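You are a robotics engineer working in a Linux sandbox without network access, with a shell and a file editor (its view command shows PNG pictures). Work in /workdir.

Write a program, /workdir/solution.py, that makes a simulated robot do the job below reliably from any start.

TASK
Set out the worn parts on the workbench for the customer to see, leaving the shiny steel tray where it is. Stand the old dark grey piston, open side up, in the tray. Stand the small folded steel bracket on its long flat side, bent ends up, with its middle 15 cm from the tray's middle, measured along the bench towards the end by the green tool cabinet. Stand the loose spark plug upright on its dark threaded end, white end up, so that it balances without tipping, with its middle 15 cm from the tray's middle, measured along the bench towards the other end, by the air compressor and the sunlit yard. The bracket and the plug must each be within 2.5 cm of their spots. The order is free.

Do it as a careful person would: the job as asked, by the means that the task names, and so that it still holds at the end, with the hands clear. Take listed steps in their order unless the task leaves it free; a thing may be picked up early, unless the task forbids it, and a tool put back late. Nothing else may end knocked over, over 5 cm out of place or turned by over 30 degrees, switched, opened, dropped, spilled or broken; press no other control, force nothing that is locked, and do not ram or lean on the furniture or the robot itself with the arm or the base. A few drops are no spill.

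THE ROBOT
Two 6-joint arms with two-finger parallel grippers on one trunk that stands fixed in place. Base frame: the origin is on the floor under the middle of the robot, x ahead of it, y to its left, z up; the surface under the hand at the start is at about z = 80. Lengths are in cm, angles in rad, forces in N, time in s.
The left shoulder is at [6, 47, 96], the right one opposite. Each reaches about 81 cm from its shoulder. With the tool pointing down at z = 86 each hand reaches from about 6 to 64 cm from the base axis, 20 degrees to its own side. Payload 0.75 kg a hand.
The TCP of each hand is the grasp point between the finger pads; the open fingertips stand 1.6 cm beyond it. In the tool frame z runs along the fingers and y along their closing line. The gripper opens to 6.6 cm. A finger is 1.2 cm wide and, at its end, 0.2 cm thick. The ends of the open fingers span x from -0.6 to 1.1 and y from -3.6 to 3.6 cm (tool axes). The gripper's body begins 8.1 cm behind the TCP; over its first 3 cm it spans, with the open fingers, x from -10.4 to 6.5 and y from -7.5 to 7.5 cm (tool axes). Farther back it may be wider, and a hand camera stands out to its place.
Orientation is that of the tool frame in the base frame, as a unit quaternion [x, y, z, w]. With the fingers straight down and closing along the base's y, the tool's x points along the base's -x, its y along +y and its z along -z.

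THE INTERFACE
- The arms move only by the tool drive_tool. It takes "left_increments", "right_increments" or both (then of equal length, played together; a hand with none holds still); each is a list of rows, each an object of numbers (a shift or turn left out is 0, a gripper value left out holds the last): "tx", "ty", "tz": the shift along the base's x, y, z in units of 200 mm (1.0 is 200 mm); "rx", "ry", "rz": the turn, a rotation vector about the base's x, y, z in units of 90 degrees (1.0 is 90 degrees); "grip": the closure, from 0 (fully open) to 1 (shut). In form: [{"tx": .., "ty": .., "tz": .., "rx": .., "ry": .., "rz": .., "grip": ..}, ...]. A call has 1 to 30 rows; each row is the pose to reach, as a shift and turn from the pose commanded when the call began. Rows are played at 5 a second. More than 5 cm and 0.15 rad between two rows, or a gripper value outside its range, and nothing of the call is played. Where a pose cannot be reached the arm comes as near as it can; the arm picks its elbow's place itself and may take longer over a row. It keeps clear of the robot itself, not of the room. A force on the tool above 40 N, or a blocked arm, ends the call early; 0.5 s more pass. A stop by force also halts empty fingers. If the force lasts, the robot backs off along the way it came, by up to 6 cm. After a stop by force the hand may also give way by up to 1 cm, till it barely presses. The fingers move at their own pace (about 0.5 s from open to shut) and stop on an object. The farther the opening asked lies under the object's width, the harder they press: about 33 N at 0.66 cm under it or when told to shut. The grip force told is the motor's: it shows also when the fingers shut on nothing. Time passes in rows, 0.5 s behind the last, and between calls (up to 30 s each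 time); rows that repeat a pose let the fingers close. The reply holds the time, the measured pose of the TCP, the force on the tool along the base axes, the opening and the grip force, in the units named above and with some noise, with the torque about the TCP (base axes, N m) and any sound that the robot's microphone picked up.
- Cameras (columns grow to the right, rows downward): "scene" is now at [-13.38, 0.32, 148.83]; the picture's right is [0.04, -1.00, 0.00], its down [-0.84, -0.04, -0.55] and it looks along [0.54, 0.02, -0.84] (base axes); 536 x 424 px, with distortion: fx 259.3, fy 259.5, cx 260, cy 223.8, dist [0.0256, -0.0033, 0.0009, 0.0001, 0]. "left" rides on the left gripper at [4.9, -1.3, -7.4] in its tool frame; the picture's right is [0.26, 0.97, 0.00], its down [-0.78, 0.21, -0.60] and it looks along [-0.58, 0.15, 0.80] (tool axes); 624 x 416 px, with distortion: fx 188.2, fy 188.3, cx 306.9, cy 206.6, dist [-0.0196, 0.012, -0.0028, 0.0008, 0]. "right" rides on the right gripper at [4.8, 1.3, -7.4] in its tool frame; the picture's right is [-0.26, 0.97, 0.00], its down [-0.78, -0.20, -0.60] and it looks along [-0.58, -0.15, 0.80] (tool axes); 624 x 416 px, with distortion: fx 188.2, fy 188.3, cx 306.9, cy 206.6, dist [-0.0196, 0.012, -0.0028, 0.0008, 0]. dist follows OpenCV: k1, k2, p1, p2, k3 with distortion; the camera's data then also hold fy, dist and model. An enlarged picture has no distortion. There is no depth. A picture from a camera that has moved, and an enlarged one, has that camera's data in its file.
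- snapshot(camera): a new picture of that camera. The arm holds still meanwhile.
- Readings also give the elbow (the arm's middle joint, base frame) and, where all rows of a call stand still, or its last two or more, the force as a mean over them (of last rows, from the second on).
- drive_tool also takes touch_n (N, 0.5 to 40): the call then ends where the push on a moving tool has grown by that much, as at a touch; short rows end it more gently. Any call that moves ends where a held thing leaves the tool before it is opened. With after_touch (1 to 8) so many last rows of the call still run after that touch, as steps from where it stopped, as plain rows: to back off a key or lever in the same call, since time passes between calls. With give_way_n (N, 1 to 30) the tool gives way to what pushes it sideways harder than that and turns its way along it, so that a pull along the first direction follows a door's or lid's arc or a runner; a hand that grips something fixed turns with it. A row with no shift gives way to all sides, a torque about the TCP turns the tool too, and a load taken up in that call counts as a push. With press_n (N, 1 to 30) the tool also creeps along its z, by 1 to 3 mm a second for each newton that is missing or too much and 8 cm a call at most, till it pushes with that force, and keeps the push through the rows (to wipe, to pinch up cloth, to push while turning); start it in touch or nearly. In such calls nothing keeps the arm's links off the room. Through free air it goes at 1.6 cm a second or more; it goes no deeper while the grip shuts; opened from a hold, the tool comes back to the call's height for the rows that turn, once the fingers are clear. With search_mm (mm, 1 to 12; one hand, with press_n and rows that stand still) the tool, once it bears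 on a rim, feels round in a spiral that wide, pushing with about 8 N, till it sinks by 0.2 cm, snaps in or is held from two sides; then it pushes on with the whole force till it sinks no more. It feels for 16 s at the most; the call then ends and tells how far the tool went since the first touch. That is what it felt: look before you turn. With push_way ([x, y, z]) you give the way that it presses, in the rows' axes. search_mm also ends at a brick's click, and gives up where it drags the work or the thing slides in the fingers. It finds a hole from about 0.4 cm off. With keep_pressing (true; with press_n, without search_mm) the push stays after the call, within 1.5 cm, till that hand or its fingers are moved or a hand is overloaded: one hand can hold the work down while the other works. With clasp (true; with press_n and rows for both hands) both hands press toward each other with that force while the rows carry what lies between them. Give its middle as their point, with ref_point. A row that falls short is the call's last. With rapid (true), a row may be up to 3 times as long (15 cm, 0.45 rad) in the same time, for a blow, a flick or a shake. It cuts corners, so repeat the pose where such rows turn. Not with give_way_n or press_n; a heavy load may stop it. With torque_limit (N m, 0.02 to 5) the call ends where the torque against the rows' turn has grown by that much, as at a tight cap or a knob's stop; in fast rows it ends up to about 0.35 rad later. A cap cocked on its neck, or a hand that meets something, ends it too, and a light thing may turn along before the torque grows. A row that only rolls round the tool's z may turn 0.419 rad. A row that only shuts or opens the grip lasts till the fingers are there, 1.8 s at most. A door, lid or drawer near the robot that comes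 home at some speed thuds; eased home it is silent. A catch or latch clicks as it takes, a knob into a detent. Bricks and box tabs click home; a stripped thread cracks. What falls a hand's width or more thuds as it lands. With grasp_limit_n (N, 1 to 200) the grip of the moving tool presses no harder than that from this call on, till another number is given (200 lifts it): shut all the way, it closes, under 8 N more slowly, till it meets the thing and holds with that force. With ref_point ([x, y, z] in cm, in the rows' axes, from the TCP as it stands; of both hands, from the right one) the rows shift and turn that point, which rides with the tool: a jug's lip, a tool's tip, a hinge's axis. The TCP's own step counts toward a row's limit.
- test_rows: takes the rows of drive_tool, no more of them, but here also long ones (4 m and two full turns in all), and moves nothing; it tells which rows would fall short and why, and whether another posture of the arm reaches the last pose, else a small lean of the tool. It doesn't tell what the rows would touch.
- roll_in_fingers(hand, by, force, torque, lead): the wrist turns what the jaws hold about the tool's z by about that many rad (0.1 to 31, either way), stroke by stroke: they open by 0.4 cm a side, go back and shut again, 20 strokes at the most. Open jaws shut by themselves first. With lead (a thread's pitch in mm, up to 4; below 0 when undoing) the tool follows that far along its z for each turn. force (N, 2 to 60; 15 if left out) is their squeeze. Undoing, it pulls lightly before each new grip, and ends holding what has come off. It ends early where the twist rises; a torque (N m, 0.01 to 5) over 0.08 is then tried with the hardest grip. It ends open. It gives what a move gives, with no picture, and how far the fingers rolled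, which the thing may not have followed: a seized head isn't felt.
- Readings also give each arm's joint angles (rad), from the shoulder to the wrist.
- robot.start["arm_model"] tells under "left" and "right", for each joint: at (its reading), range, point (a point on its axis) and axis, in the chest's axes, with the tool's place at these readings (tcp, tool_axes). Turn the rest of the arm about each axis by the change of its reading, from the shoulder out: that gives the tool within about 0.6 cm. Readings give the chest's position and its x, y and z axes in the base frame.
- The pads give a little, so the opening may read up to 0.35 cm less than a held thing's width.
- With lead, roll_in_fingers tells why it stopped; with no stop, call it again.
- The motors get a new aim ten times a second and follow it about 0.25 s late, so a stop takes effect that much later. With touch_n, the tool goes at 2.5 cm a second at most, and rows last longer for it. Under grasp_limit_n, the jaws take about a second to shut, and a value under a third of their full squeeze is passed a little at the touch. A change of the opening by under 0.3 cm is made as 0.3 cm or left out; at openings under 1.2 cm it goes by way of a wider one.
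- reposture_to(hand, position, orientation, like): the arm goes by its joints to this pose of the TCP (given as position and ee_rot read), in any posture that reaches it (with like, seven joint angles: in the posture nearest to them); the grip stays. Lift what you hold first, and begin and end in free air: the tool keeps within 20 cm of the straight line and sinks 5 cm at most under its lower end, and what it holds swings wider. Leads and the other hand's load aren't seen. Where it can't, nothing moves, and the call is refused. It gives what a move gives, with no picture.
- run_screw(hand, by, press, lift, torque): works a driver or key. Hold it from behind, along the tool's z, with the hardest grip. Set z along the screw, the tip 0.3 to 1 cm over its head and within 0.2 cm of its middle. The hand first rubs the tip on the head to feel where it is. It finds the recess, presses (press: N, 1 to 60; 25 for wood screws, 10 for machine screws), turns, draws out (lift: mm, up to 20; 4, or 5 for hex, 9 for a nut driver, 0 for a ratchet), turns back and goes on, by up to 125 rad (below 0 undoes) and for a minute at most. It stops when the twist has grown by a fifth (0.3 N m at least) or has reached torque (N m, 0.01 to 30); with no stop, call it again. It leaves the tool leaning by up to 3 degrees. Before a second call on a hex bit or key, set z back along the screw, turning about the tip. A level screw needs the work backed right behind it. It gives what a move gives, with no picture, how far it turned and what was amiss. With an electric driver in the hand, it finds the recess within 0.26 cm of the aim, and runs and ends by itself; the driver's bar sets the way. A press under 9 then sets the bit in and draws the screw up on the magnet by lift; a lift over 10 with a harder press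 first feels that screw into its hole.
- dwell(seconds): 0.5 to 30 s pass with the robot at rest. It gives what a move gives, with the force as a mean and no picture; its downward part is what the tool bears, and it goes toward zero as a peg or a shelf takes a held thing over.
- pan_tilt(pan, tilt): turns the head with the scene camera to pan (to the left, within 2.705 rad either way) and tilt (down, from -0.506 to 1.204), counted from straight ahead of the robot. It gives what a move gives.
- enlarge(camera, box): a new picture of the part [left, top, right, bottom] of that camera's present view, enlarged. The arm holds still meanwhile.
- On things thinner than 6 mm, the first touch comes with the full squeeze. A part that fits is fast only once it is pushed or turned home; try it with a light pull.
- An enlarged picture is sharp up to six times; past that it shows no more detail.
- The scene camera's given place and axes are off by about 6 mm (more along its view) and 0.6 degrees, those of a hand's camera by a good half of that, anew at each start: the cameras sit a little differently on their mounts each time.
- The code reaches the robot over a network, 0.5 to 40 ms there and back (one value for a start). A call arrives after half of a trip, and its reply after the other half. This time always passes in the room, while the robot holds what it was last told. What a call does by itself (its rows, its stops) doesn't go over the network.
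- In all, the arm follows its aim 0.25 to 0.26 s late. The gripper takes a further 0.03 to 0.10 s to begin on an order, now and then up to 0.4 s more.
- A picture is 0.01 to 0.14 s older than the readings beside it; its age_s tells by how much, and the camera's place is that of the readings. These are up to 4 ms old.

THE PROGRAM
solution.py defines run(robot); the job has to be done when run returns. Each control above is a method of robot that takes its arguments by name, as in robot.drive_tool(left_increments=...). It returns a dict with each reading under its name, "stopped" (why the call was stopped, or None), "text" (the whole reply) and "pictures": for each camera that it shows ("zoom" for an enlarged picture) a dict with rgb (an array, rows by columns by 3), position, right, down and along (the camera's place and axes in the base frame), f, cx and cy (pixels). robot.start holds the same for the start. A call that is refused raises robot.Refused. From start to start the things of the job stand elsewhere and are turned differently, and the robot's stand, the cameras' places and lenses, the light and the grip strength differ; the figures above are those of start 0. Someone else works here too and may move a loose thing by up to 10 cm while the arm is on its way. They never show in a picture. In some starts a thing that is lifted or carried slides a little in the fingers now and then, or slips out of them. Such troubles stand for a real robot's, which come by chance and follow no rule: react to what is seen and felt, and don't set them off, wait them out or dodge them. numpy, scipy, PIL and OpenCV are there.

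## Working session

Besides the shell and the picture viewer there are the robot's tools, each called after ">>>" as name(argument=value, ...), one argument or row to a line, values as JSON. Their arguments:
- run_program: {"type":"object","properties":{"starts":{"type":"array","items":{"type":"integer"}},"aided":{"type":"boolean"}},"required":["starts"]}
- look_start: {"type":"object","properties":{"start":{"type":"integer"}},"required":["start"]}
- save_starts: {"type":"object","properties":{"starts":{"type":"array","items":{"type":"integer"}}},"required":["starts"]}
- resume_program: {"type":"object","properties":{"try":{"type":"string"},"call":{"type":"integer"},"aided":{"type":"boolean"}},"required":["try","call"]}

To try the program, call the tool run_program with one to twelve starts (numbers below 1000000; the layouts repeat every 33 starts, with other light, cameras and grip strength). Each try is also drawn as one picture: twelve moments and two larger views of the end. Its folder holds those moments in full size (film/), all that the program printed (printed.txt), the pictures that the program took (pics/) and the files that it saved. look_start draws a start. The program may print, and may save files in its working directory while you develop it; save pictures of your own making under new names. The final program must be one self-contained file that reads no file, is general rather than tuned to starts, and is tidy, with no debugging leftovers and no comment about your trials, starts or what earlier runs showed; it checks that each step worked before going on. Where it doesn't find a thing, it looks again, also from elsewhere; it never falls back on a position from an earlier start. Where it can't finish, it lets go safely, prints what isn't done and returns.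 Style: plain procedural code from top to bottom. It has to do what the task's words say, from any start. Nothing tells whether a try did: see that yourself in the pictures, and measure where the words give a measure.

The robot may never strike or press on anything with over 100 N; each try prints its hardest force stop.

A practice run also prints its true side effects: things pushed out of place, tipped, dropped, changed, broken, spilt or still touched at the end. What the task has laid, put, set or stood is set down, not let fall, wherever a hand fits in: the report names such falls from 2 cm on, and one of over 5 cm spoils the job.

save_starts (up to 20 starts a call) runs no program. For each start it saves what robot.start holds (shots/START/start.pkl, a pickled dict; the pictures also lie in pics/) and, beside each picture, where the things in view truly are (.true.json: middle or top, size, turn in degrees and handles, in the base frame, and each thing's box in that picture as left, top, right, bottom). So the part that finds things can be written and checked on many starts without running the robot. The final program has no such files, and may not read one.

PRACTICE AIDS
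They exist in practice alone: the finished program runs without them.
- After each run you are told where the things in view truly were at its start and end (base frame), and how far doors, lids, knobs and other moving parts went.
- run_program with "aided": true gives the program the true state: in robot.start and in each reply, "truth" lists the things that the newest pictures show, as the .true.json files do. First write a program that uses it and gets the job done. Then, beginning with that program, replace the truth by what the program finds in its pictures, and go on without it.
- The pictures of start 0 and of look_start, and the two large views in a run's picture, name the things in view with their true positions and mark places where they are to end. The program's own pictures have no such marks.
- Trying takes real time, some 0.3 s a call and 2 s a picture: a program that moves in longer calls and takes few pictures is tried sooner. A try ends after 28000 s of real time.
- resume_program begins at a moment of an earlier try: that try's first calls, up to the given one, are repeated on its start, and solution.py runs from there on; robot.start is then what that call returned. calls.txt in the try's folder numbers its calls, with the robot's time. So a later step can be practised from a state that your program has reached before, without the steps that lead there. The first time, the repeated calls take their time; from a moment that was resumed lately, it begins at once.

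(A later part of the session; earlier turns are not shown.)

```bash
cd /workdir && ls && wc -l src/*.py && cat src/a_head.py src/b_see.py
```

```text
__pycache__
build.py
dev.py
ed.py
kin.py
lg.sh
margins.py
mont.py
off.py
pics
reg.py
runs
shots
show.py
solution.py
src
src_v1
start0
summ.py
t_br.py
t_br2.py
t_br3.py
t_dims.py
t_find.py
t_m2.py
t_m3.py
t_m4.py
t_meas.py
t_meas_data.py
t_plan.py
t_plan2.py
t_plan3.py
t_reg.py
t_reg2.py
  145 src/a_head.py
  213 src/b_see.py
   59 src/c_reg.py
  148 src/d_plan.py
  153 src/e_move.py
  290 src/f_job.py
 1008 total
"""Set out a piston, a bracket and a spark plug on the workbench.

The head camera maps the bench and finds the parts by their outlines. The arms' readings are too coarse for
such small parts, so each hand finds its true pose by matching the bench's grain and stains in its own
camera against that map. All lengths are in cm, in the frame of the map; poses are 4 x 4 matrices.
"""
from functools import lru_cache
from itertools import product

import cv2
import numpy as np
from numpy.linalg import inv, norm
from scipy.ndimage import map_coordinates
from scipy.optimize import least_squares, minimize
from scipy.spatial.transform import Rotation
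import pickle, time  #D
np.set_printoptions(precision=2, suppress=True, linewidth=250)  #D
T0, KEPT = time.process_time(), []  #D
DEV = dict()  #D
def note(*a): open("log.txt", "a").write((f"{time.process_time() - T0:5.0f} " + " ".join(str(np.round(x, 2)) if isinstance(x, (float, np.ndarray)) else str(x) for x in a) + "\n").replace("np.float64", "").replace("array", "").replace("upright", "up"))  #D
def keep(tag, view, name=None, pose=None):  #D
    v = cut_out(view, pose, 7 if name != "tray" else 11); k = 420 / max(v["rgb"].shape[:2]); im = cv2.resize(v["rgb"][..., ::-1].astype(np.uint8), None, fx=k, fy=k, interpolation=cv2.INTER_CUBIC)  #D
    p, _, s = outline(v, name, pose); KEPT.append(tag)  #D
    for q in p[s > 0]: cv2.circle(im, tuple(np.clip((q + 0.5) * k - 0.5, -99, 999).round().astype(int).tolist()), 1, (0, 255, 0), -1)  #D
    cv2.imwrite(f"k{len(KEPT):02d}_{tag}.png", im)  #D
def deg(g): return np.r_[g[:3], np.degrees(g[3:])]  #D

PARTS = ("piston", "bracket", "plug")       # the plug last, as it is the easiest to knock over
BENCH = 80.0
TRAY_FLOOR = BENCH + 0.4
SPACING = 15.0                              # from the tray's middle to the bracket's and the plug's
UP = np.array([0.0, 0.0, 1.0])
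CELL = 0.1                                  # size of a pixel of the map
MAP_CORNER = np.array([14.0, -54.0])
MAP_SIZE = (720, 1040)
OPEN = 6.6                                  # the fingers' widest opening
BEARING = 16.0                              # an upward force (N) beyond what the joints' friction accounts for
LIKE = 0.5                                  # the likeness from which a thing counts as seen
SHOULDER = {"left": np.array([6.0, 47.0, 96.0]), "right": np.array([6.0, -47.0, 96.0])}


class Setback(Exception):
    """A step did not work out as planned."""


# ---------------------------------------------------------------- geometry

def turn(axis, degrees):
    return Rotation.from_euler(axis, degrees, degrees=True).as_matrix()


def matrix(rotvec):
    return Rotation.from_rotvec(rotvec).as_matrix()


def frame(position, rot=np.eye(3)):
    pose = np.eye(4)
    pose[:3, :3], pose[:3, 3] = rot, position
    return pose


def placed(pose, points):
    return np.asarray(points, float) @ pose[:3, :3].T + pose[:3, 3]


def nudged(pose, shift, spin=(0, 0, 0)):
    """The pose shifted, and turned about its own origin, along the base's axes."""
    return frame(pose[:3, 3] + shift, matrix(spin) @ pose[:3, :3])


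def raised(pose, height):
    return frame(pose[:3, 3] + height * UP, pose[:3, :3])


def backed(pose, height):
    """The pose drawn back along its own z till it is so much higher."""
    return frame(pose[:3, 3] + height * pose[:3, 2] / pose[2, 2], pose[:3, :3])


def gap(start, end):
    """The shift and the rotation vector that lead from one pose to another."""
    return np.r_[end[:3, 3] - start[:3, 3], Rotation.from_matrix(end[:3, :3] @ start[:3, :3].T).as_rotvec()]


def ring(radius, z, half_x=0.0, half_y=0.0):
    """A level circle, or a rectangle with round corners."""
    angle = (np.arange(24) + 0.5) * np.pi / 12
    c, s = np.cos(angle), np.sin(angle)
    return np.c_[radius * c + half_x * np.sign(c), radius * s + half_y * np.sign(s), np.full(24, z)]


def rod(radius, low, high):
    return np.vstack([ring(radius, low), ring(radius, high)])


def block(xs, ys, zs):
    return np.array([[x, y, z] for x in xs for y in ys for z in zs], float)


# ---------------------------------------------------------------- the things
# Each has its origin in the middle of the side that it is to stand on, z up. "solids" are convex pieces,
# "rims" further edges that show from above, "tones" points that look lighter (+1) or darker (-1) than wood.
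# "rests" gives, for each way it can lie (the likeliest first), its pose over a point of the bench and the step
# in which to try yaws (360 where it is round). The fingers take it at "hold", where it is "width" wide, with
# their tips at least "clear" over the floor (the usual height first). From a likeness of "sure" on, a thing that
# is seen where it was expected is not searched for elsewhere.

THINGS = {
    "tray": dict(
        solids=[np.vstack([ring(1.95, 2.5, 3.55, 6.0), ring(1.6, 0.0, 3.55, 6.0)])],
        rims=[ring(1.85, 2.5, 3.55, 6.0)], tones=[],
        rests={"upright": (frame([0, 0, 0]), 6)}, sure=0.7),
    "piston": dict(
        solids=[rod(2.6, 0, 3.6)], rims=[ring(2.6, 3.6), ring(2.3, 3.6)],
        tones=[(x, y, 1.8, -1) for x, y, _ in ring(2.0, 0)[::3]],
        rests={"upright": (frame([0, 0, 0]), 360), "lying": (frame([-1.8, 0, 2.6], turn("y", 90)), 12)},
        hold=(0, 0, 2.1), width=5.2, clear=(0.5, 2.0), sure=0.68),
    "bracket": dict(
        solids=[block((-3.35, 3.35), (-0.8, 0.8), (0, 0.3)), block((3.17, 3.35), (-0.8, 0.8), (0, 1.8))],
        rims=[block((3.15, 3.35), (-0.8, 0.8), [1.8])],
        tones=[(x, y, 0.3, 1) for x in (-2.6, 0, 2.2) for y in (-0.3, 0.3)],
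        rests={"upright": (frame([0, 0, 0]), 6)},
        hold=(3.15, 0, 0.7), width=1.6, clear=(0.25, 0.9), sure=0.6),
    "plug": dict(
        solids=[rod(0.5, 0, 1.92), rod(0.85, 1.92, 3.0), rod(0.53, 3.0, 5.8), rod(0.2, 5.8, 6.6)],
        rims=[ring(0.5, 5.8)], tones=[(0, 0, 0.2, -1), (0, 0, 0.6, -1), (0, 0, 4.4, 1), (0, 0, 5.3, 1)],
        rests={"lying": (frame([-3.3, 0, 0.8], turn("y", 90)), 6), "upright": (frame([0, 0, 0]), 360)},
        hold=(0, 0, 4.6), width=1.1, clear=(0.1,), sure=0.5),
}


def resting(name, rest, place, floor=BENCH):
    """A thing at rest over place = (x, y, yaw)."""
    pose = frame([place[0], place[1], floor], turn("z", place[2])) @ THINGS[name]["rests"][rest][0]
    return dict(name=name, rest=rest, place=np.array(place, float), floor=floor, pose=pose)


def is_round(thing):
    return THINGS[thing["name"]]["rests"][thing["rest"]][1] == 360


def body(name, pose):
    return placed(pose, np.vstack(THINGS[name]["solids"]))


# ---------------------------------------------------------------- pictures

def as_view(picture):
    axes = Rotation.from_matrix(np.c_[picture["right"], picture["down"], picture["along"]]).as_matrix()
    return dict(rgb=picture["rgb"].astype(np.float32), pose=frame(picture["position"], axes),
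                f=np.array([picture["f"], picture.get("fy", picture["f"])]),
                centre=np.array([picture["cx"], picture["cy"]]), dist=picture.get("dist", np.zeros(5)))


def project(view, points):
    local = (np.asarray(points, float) - view["pose"][:3, 3]) @ view["pose"][:3, :3]
    x, y = (np.clip(local[..., i] / np.maximum(local[..., 2], 1e-3), -4, 4) for i in (0, 1))
    k1, k2, p1, p2, k3 = view["dist"]
    r = np.minimum(x * x + y * y, 4.5)
    bent = [x * k + 2 * p1 * x * y + p2 * (r + 2 * x * x), y * k + p1 * (r + 2 * y * y) + 2 * p2 * x * y]
    return view["centre"] + view["f"] * np.stack(bent, -1)


def blur(image, sigma):
    return cv2.GaussianBlur(image, (0, 0), sigma)


def shrink(mask, width):
    return cv2.erode(mask.astype(np.uint8), np.ones((width, width))) > 0


def map_points():
    cells = np.moveaxis(np.indices(MAP_SIZE), 0, -1)
    return np.dstack([MAP_CORNER + CELL * cells, np.full(MAP_SIZE, BENCH)])


def flatten(view, points):
    """The picture laid out over these points of the bench, and where it covers them."""
    pixel = project(view, points).astype(np.float32)
    seen = np.all((pixel > 1) & (pixel < np.array(view["rgb"].shape[1::-1]) - 2), axis=-1)
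    return cv2.remap(view["rgb"], pixel, None, cv2.INTER_LINEAR), seen


def wood_mask(rgb, seen):
    """Where a flattened picture shows bare wood, and the wood's level of blue."""
    colour = np.log(blur(rgb, 1.0) + 6)
    warmth, light = colour[..., 0] - colour[..., 2], colour.mean(2)
    glow = rgb[..., 0] - rgb[..., 2]
    sample = seen & (glow >= np.percentile(glow[seen], 70))
    light -= np.median(light[sample])
    wood = seen & (warmth > 0.45 * np.median(warmth[sample])) & (light > -0.9) & (light < 0.35)
    return wood, np.median(colour[..., 2][wood | sample])


def texture(rgb, mask):
    """The wood's fine pattern, free of shading, with the long grain toned down."""
    weight = mask.astype(np.float32)

    def mean(image, sigma):
        return blur(image * weight, sigma) / (blur(weight, sigma) + 1e-3)

    light = np.log(rgb.mean(2) + 6)
    fine = mean(light, 1.2) - mean(light, 7)
    fine -= 0.6 * cv2.GaussianBlur(fine * weight, (0, 1), 15) / (cv2.GaussianBlur(weight, (0, 1), 15) + 1e-3)
    return np.clip(fine / np.sqrt(mean(fine * fine, 10) + 2e-5), -2.5, 2.5) * weight


def join_map(tiles):
    """One chart of the bench from views taken at one place, as if the camera had looked straight down."""
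    points, total, weights = map_points(), 0, 0
    for tile in tiles:
        rgb, seen = flatten(tile, points)
        weight = cv2.distanceTransform(np.pad(seen, 1).astype(np.uint8), cv2.DIST_L2, 3)[1:-1, 1:-1, None]
        total, weights = total + rgb * weight, weights + weight
    rgb = total / np.maximum(weights, 1e-6)
    wood, level = wood_mask(rgb, weights[..., 0] > 0)
    _, labels, stats, _ = cv2.connectedComponentsWithStats(wood.astype(np.uint8))
    planks = np.isin(labels, 1 + np.flatnonzero(stats[1:, 4] > 0.1 * stats[1:, 4].max())).astype(np.uint8)
    top = cv2.fillConvexPoly(np.zeros(MAP_SIZE, np.uint8), cv2.convexHull(cv2.findNonZero(planks)), 1) > 0
    eye = tiles[0]["pose"][:3, 3]
    return dict(rgb=rgb, pose=frame(eye, [[0, 1, 0], [1, 0, 0], [0, 0, -1]]), f=np.full(2, (eye[2] - BENCH) / CELL),
                centre=(eye[:2] - MAP_CORNER)[::-1] / CELL, dist=np.zeros(5),
                wood=wood, top=top, level=level, texture=texture(rgb, shrink(wood, 5)))


# ---------------------------------------------------------------- finding things by their outlines

def edge_field(view, sigma):
    """Per pixel the edge's direction (as a doubled angle), long where the edge is clear, and how much paler
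    than wood it is."""
    colour = blur(np.log(view["rgb"] + 12), 0.8)
    colour = np.dstack([colour, 3 * blur(colour[..., 0] - colour[..., 2], 0.8)])
    gx, gy = (cv2.Sobel(colour, cv2.CV_32F, i, 1 - i, scale=1 / 8) for i in (1, 0))
    power = (gx * gx + gy * gy).sum(2) + 0.08 ** 2
    tone = np.tanh(2.5 * (np.log(view["rgb"][..., 2] + 6) - view["level"]))
    layers = (gx * gx - gy * gy).sum(2) / power, 2 * (gx * gy).sum(2) / power, tone
    return [blur(layer * view.get("mask", 1), sigma) for layer in layers]


def outline(view, name, pose, count=48):
    """Pixels along a thing's outline and rims, their doubled normals, and their shares of the whole length."""
    thing = THINGS[name]
    eye_height = placed(inv(pose), view["pose"][:3, 3])[2]
    shapes = thing["solids"] + [rim for rim in thing["rims"] if rim[0, 2] < eye_height]
    hulls = [cv2.convexHull(project(view, placed(pose, s)).astype(np.float32))[:, 0].astype(float) for s in shapes]
    sides = [np.roll(hull, -1, 0) - hull + 1e-9 for hull in hulls]
    lengths = [norm(side, axis=1) for side in sides]
    normals = [side[:, ::-1] * [1, -1] / length[:, None] for side, length in zip(sides, lengths)]
    pixels, doubled, shares = [], [], []
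    for i, (hull, side, length, normal) in enumerate(zip(hulls, sides, lengths, normals)):
        ends = np.cumsum(length)
        way = (np.arange(count) + 0.5) * ends[-1] / count
        k = np.searchsorted(ends, way)
        pixel = hull[k] + side[k] * (1 - (ends[k] - way) / length[k])[:, None]
        share = np.full(count, ends[-1])
        for j in range(len(thing["solids"])):
            if j != i < len(thing["solids"]):
                outside = (pixel @ normals[j].T - (hulls[j] * normals[j]).sum(1)).max(1)
                share *= np.clip(outside + 0.7, 0, 1)
        pixels.append(pixel)
        doubled.append(np.c_[normal[k, 0] ** 2 - normal[k, 1] ** 2, 2 * normal[k, 0] * normal[k, 1]])
        shares.append(share)
    shares = np.concatenate(shares)
    return np.vstack(pixels), np.vstack(doubled), shares / (shares.sum() + 1e-9)


def likeness(view, field, name, pose, shifts=np.zeros((1, 2)), order=1):
    """How well the picture shows the thing in this pose (up to 1), for each shift in pixels."""
    def read(image, pixels):
        return map_coordinates(image, (pixels + shifts[:, None]).T[::-1], order=order).T

    pixels, doubled, shares = outline(view, name, pose)
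    pixels, doubled, shares = (a[shares > 0] for a in (pixels, doubled, shares))
    score = (read(field[0], pixels) * doubled[:, 0] + read(field[1], pixels) * doubled[:, 1]) @ shares
    tones = np.array(THINGS[name]["tones"])
    if len(tones):
        paleness = read(field[2], project(view, placed(pose, tones[:, :3])))
        score = 0.75 * score + 0.25 * paleness @ tones[:, 3] / len(tones)
    return score


def fit(views, name, poses_of, starts, steps, sigmas):
    """The numbers for poses_of under which the views show the thing best, and the likeness in each view."""
    for sigma in sigmas:
        fields = [edge_field(view, sigma) for view in views]

        def scores(x):
            return [likeness(view, field, name, pose)[0] for view, field, pose in zip(views, fields, poses_of(x))]

        def climb(x):
            simplex = np.vstack([x, x + np.diag(steps) * sigma / 2.5])
            return minimize(lambda x: -sum(scores(x)), x, method="Nelder-Mead",
                            options=dict(initial_simplex=simplex, xatol=0.02, fatol=1e-3, maxfev=80 * len(x)))

        starts = [min(map(climb, np.array(starts, float)), key=lambda result: result.fun).x]
    return starts[0], scores(starts[0])


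def cut_out(view, pose, size):
    """The part of a view around a pose."""
    corners = project(view, pose[:3, 3] + block(*[(-size, size)] * 2, (0, size / 2)))
    limit = np.array(view["rgb"].shape[1::-1])
    low = np.clip(corners.min(0), 0, limit - 8).astype(int)
    high = np.clip(corners.max(0), low + 8, limit).astype(int)
    return dict(view, rgb=view["rgb"][low[1]:high[1], low[0]:high[0]], centre=view["centre"] - low)


def refine(view, thing, sigmas=(2.5, 1.0)):
    """A resting thing brought into line with the view, with its likeness as "score"."""
    def at(place):
        yaw = thing["place"][2] if is_round(thing) else place[2]
        return resting(thing["name"], thing["rest"], (*place[:2], yaw), thing["floor"])

    place, (score,) = fit([cut_out(view, thing["pose"], 11)], thing["name"], lambda place: [at(place)["pose"]],
                          [thing["place"]], [0.3, 0.3, 4], sigmas)
    return dict(at(place), score=score)


def credit(thing, doubts):
    """A sighting's score, less if its rest is an unlikely one or if a closer look has disproved the like."""
    doubted = sum(doubt["name"] == thing["name"] and doubt["rest"] == thing["rest"]
                  and norm(doubt["place"][:2] - thing["place"][:2]) < 2 for doubt in doubts)
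    return thing["score"] - 0.1 * doubted - 0.04 * (thing["rest"] != next(iter(THINGS[thing["name"]]["rests"])))


def in_tray(things, spot, margin):
    """Whether a spot lies at least so far inside the tray's walls."""
    return "tray" in things and all(abs(placed(inv(things["tray"]["pose"]), [*spot, 0])[:2]) + margin < (5, 7.5))


def search(chart, name, bench):
    """The best sighting of a thing anywhere within reach on a chart made by join_map, or None."""
    def trial(rest, spot, yaw):
        return resting(name, rest, (*spot, yaw), TRAY_FLOOR if in_tray(bench["things"], spot, 0) else BENCH)

    def merit(thing):
        on_wall = in_tray(bench["things"], thing["place"][:2], -1) != in_tray(bench["things"], thing["place"][:2], 0.4)
        return credit(thing, bench["doubts"]) - on_wall

    field, guesses = edge_field(chart, 2.0), []
    odd = shrink(shrink(chart["top"], 9) & ~chart["wood"], 3)
    near_odd = cv2.dilate(odd.astype(np.uint8), np.ones((65, 65))) > 0
    shifts = np.mgrid[-30:31:3, -30:31:3].reshape(2, -1).T
    for point in map_points()[30::60, 30::60][near_odd[30::60, 30::60]]:
        if min(norm(point - shoulder) for shoulder in SHOULDER.values()) > 79:
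            continue
        for rest, (_, step) in THINGS[name]["rests"].items():
            yaws = np.arange(0, 180 if name == "tray" else 360, step)
            scores = np.array([likeness(chart, field, name, trial(rest, point[:2], yaw)["pose"], shifts, 0)
                               for yaw in yaws])
            best = scores.max(1).argmax()
            for i in {best, (best + len(yaws) // 2) % len(yaws)}:
                spot = point[:2] + CELL * shifts[scores[i].argmax(), ::-1]
                guesses.append(dict(trial(rest, spot, yaws[i]), score=scores[i].max()))
    found = [refine(chart, guess) for guess in sorted(guesses, key=merit)[-8:]]
    note("search", name, [(f["rest"][0], f["place"].round(1).tolist(), round(f["score"], 2)) for f in sorted(found, key=merit)[::-1]])  #D
    return max((thing for thing in found if merit(thing) > LIKE), key=merit, default=None)
```

```bash
cd /workdir && cat src/c_reg.py src/d_plan.py
```

```text
# ---------------------------------------------------------------- a hand camera's true pose, from the wood

def patch_matches(view, bench, reach, half=20):
    """Pairs of bench points: where the view puts a patch of wood and where the map has it. Also how many
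    patches were tried, and the wood's brightness."""
    eye = view["pose"][:3, 3]
    window = tuple(slice(max(c - 380, 0), max(c + 380, 1)) for c in ((eye[:2] - MAP_CORNER) / CELL).astype(int))
    points, mapped = map_points()[window], np.pad(bench["texture"][window], reach)
    rgb, seen = flatten(view, points)
    distance = norm(points - eye, axis=2)
    seen &= distance ** 2 < 0.45 * view["f"][0] * (eye[2] - BENCH)
    seen &= (points - eye) @ view["pose"][:3, 2] > 0.3 * distance
    if seen.sum() < 2000:
        return [], 0, 0
    wood, level = wood_mask(rgb, seen)
    wood = shrink(wood, 7)
    pattern = texture(rgb, wood)
    filled = cv2.blur((wood & bench["wood"][window]).astype(np.float32), (2 * half + 1,) * 2)
    middles = half + 14 * np.argwhere(filled[half:-half:14, half:-half:14] > 0.6)
    pairs = []
    for i, j in middles:
        patch = pattern[i - half:i + half + 1, j - half:j + half + 1]
        around = mapped[i - half:i + half + 1 + 2 * reach, j - half:j + half + 1 + 2 * reach]
        score = cv2.matchTemplate(around, patch, cv2.TM_CCORR) / (np.sum(patch * patch) + 1e-6)
        a, b = np.unravel_index(score.argmax(), score.shape)
        if 0 < a < 2 * reach and 0 < b < 2 * reach and score[a, b] > 0.3:
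            peaks = score[a - 1:a + 2, b], score[a, b - 1:b + 2]
            fine = [0.5 * (s[0] - s[2]) / (s[0] - 2 * s[1] + s[2] - 1e-9) for s in peaks]
            pairs.append([points[i, j], points[i, j] + CELL * np.r_[np.add([a, b], fine) - reach, 0]])
    return np.array(pairs), len(middles), level


def register(view, bench):
    """The view with its camera's pose corrected so that its wood lies on the map's, or None."""
    chance, stiffness = np.random.default_rng(0), 0.1 / np.array([1, 1, 1, 0.06, 0.06, 0.06])
    for reach in (45, 25, 10, 5):
        pairs, tried, level = patch_matches(view, bench, reach)
        if len(pairs) < 8:
            return None

        def miss(x):
            eye, rays = view["pose"][:3, 3] + x[:3], (pairs[:, 0] - view["pose"][:3, 3]) @ matrix(x[3:]).T
            return (eye + rays * (BENCH - eye[2]) / np.minimum(rays[:, 2:], -1e-3) - pairs[:, 1])[:, :2]

        def agreeing(x):
            return np.sum(norm(miss(x), axis=1) < 0.12 + reach / 150)

        off = miss(np.zeros(6))
        slope = np.stack([(miss(step) - off) / 1e-4 for step in np.eye(6) * 1e-4], 2)
        trials = [-np.linalg.pinv(np.vstack([*slope[few], np.diag(stiffness)]))[:, :6] @ off[few].ravel()
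                  for few in chance.integers(len(off), size=(8 * reach, 3))]
        x = least_squares(lambda x: np.r_[miss(x).ravel(), stiffness * x], max(trials, key=agreeing),
                          loss="cauchy", f_scale=0.15, x_scale=1 / stiffness).x
        agreed = agreeing(x)
        view = dict(view, pose=nudged(view["pose"], x[:3], x[3:]), level=level)
    view["agreed"] = (int(agreed), tried)  #D
    return view if agreed >= max(25, 0.45 * tried) else None


# ---------------------------------------------------------------- what the arms can do, and what is in their way

def tool(yaw, lean):
    """A hand's orientation: fingers down, then leaned so that they point towards yaw."""
    return turn("z", yaw) @ turn("y", 180 - lean)


def arm_to(hand, wrist):
    """The forearm's orientation and the shoulder's angle with the wrist at this point."""
    x, y, z = wrist - SHOULDER[hand]
    reach = np.sqrt(x * x + y * y + z * z)
    line, heading = np.arccos(z / reach), np.arctan2(y, x)
    pitch = line + np.arccos(min((reach ** 2 - 36) / (60 * reach), 1))
    shoulder = line - np.arccos(min((reach ** 2 + 36) / (61.2 * reach), 1)) - 0.197
    c, s, cp, sp = np.cos(heading), np.sin(heading), np.cos(pitch), np.sin(pitch)
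    return np.array([[c * cp, -s, c * sp], [s * cp, c, s * sp], [-sp, 0, cp]]), shoulder


def posture(hand, pose):
    """The wrist's place and its three joints' angles for a pose of the hand."""
    wrist = pose[:3, 3] - 20 * pose[:3, 2]
    m = arm_to(hand, wrist)[0].T @ pose[:3, :3]
    return wrist, np.array([np.arctan2(m[1, 2], m[0, 2]), np.arccos(np.clip(m[2, 2], -1, 1)), np.arctan2(m[2, 1], -m[2, 0])])


def strain(hand, pose):
    """Per limit of the arm, how near this pose takes it: 0 is at ease, 1 as near as it should ever go."""
    wrist, (roll, bend, twist) = posture(hand, pose)
    reach = norm(wrist - SHOULDER[hand])
    return np.maximum(0, [(reach - 50) / 8.7, (26 - reach) / 10, (arm_to(hand, wrist)[1] - 0.9) / 0.25,
                          (0.9 - bend) / 0.5, (bend - 1.6) / 0.4, (abs(roll) - 1.4) / 1.3, (abs(twist) - 1.6) / 1.2])


@lru_cache
def hand_points(opening):
    """Points on the hand, in the tool frame, each with the room that it should be given."""
    sections = [(1.6, -0.3, 1.0, 0.25), (0.8, -0.5, 1.05, 0.5), (0, -0.7, 1.1, 0.8), (-1.5, -1.0, 1.2, 1.3),
                (-3, -1.5, 1.4, 1.8), (-4.5, -2.0, 1.6, 2.3), (-6.5, -2.5, 1.8, 2.8)]
    parts = [block((back, front), np.outer((-1, 1), (opening / 2, opening / 2 + thick)).ravel(), [z])
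             for z, back, front, thick in sections]
    parts += [block((-2.5, 0, 2.5), np.linspace(-7.5, 7.5, 9), (-8.1, -11)),
              block((4.5, 6.5), (-2.5, 0, 2.5), (-8.1, -10, -12)),
              block((-5, -7.5, -10.2), (-2.1, 0, 2.1), [-9.6]), block([-11.1], (-2.1, 0, 2.1), [-11.7]),
              rod(4, -15, -22)[::2]]
    points = np.vstack(parts)
    return points, np.minimum(0.15 * (1.6 - points[:, 2]), 1.2)


def relief(things, without):
    """The height of the things but one, cell by cell of the map, with some room around them."""
    def paint(outline_points, height):
        hull = cv2.convexHull(((outline_points[:, :2] - MAP_CORNER) / CELL)[:, ::-1].astype(np.int32))
        return cv2.fillConvexPoly(np.full(MAP_SIZE, BENCH, np.float32), hull, float(height))

    heights = np.full(MAP_SIZE, BENCH, np.float32)
    for name, thing in things.items():
        for solid in THINGS[name]["solids"] if name != without else []:
            corners = placed(thing["pose"], solid)
            layer = paint(corners, corners[:, 2].max())
            if name == "tray":
                layer[paint(placed(thing["pose"], ring(1.1, 0, 3.5, 6.0)), TRAY_FLOOR) > BENCH] = TRAY_FLOOR
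            heights = np.maximum(heights, layer)
    return cv2.dilate(heights, cv2.getStructuringElement(cv2.MORPH_ELLIPSE, (13, 13)))


def headroom(heights, points):
    cells = np.clip((points[:, :2] - MAP_CORNER) / CELL, 0, np.subtract(MAP_SIZE, 1)).astype(int)
    return points[:, 2] - heights[cells[:, 0], cells[:, 1]]


def effort(hand, poses, opening, heights):
    """How awkward it is for a hand to pass through these poses; infinite where it cannot."""
    strains = np.max([strain(hand, pose) for pose in poses], axis=0)
    if strains.max() > 1:
        return np.inf
    points, room = hand_points(opening)
    spare = np.min([headroom(heights, placed(pose, points)) for pose in poses], axis=0) - room
    return np.inf if spare.min() < 0 else np.sum(strains ** 2) + np.exp(-spare[room > 1].min()) + 1 + poses[0][2, 2]


def opening_for(name):
    return min(THINGS[name]["width"] + 2.0, OPEN)


def ways_to_take(thing, heights, tried=(), awkward=False):
    """The ways in which a hand can take a resting thing; those like one tried before count as dearer. "approach"
    is the hand's pose in the thing's frame before the fingers close, "grip" after. They differ in the awkward
    ways, where the fingers come askew and turn the thing into line."""
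    name, kind, ways = thing["name"], THINGS[thing["name"]], []
    hold = frame(placed(thing["pose"], kind["hold"]))
    yaws = range(0, 360, 15) if is_round(thing) else thing["place"][2] + np.array([0, 180])
    leans = range(-50, 51, 10 if is_round(thing) or awkward else 5)
    skews = (0, -18, 18, -35, 35) if awkward and not is_round(thing) else (0,)
    if DEV.get("skew") and tried != () and not is_round(thing): skews = (-DEV["skew"], DEV["skew"])  #D
    for yaw, lean, skew, clear in product(yaws, leans, skews, kind["clear"] if awkward else kind["clear"][:1]):
        rot = tool(yaw + skew, lean)
        pose = frame(hold[:3, 3] - 0.35 * rot[:, 0], rot)
        tips = placed(pose, block((-0.3, 1.0), [0], [1.6]))[:, 2].min()
        pose = backed(pose, max(thing["floor"] + clear - tips, 0))
        in_line = nudged(hold, 0, np.radians(skew) * UP) @ inv(hold) @ thing["pose"]
        for hand in SHOULDER:
            cost = effort(hand, [pose, raised(pose, 6), backed(pose, 2), backed(pose, 5)], opening_for(name), heights)
            if cost < np.inf:
                repeats = sum((way["name"], way["hand"]) == (name, hand) and norm(gap(way["pose"], pose)[3:]) < 0.3
                              for way in tried)
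                ways.append(dict(name=name, hand=hand, pose=pose, approach=inv(thing["pose"]) @ pose,
                                 grip=inv(in_line) @ pose, cost=cost + abs(skew) / 15 + clear + 0.3 * repeats))
    return ways


def best_plan(ways, goals, heights):
    """The easiest of these ways to hold a thing with one of these goals for it, or None."""
    goals = [goal for goal in goals if headroom(heights, body(goal["name"], goal["pose"])).min() > -0.2]
    plans = []
    for way in ways:
        hand, angles = way["hand"], posture(way["hand"], way["pose"])[1]
        for goal in goals:
            pose = goal["pose"] @ way["grip"]
            cost = effort(hand, [pose, raised(pose, 6)], OPEN, heights)
            if cost < np.inf:
                cost += 0.15 * norm(posture(hand, pose)[1] - angles) + goal["cost"](pose)
                plans.append(dict(way, goal=goal, cost=way["cost"] + cost))
    return min(plans, key=lambda plan: plan["cost"], default=None)


def route(hand, start, end, points, heights, clearance):
    """Poses from over start to over end that keep these points of the tool frame so far over everything."""
    (wrist, angles), (end_wrist, end_angles) = posture(hand, start), posture(hand, end)
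    way = end[:3, 3] - start[:3, 3]
    count = 2 + int(max(norm(end_wrist - wrist) / 2, norm(way) / 2, np.abs(end_angles - angles).max() / 0.1))
    apart = np.maximum(np.abs(np.subtract.outer(range(count), range(count))) - 1, 0)
    heights = cv2.dilate(heights, cv2.getStructuringElement(cv2.MORPH_ELLIPSE, (27, 27)))
    routes = []
    for bulge in (0, 4, -4, 8, -8):
        poses = []
        for t in np.linspace(0, 1, count):
            point = wrist + t * (end_wrist - wrist) + bulge * np.sin(np.pi * t) * np.cross(UP, way) / (norm(way) + 1)
            rot = arm_to(hand, point)[0] @ Rotation.from_euler("ZYZ", angles + t * (end_angles - angles)).as_matrix()
            poses.append(frame(point + 20 * rot[:, 2], rot))
        lifts = np.array([max(clearance - headroom(heights, placed(pose, points)).min(), 0) for pose in poses])
        poses = [raised(pose, lift) for pose, lift in zip(poses, (lifts - apart).max(1))]
        lowest = np.mean([placed(pose, points)[:, 2].min() for pose in poses])
        past_front = min(start[0, 3], end[0, 3]) - min(pose[0, 3] for pose in poses)
        worst = max(1, *(strain(hand, pose).max() for pose in poses))
        routes.append((lowest + 0.05 * abs(bulge) + 0.3 * past_front + 20 * worst, poses))
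    return min(routes, key=lambda entry: entry[0])[1]
```

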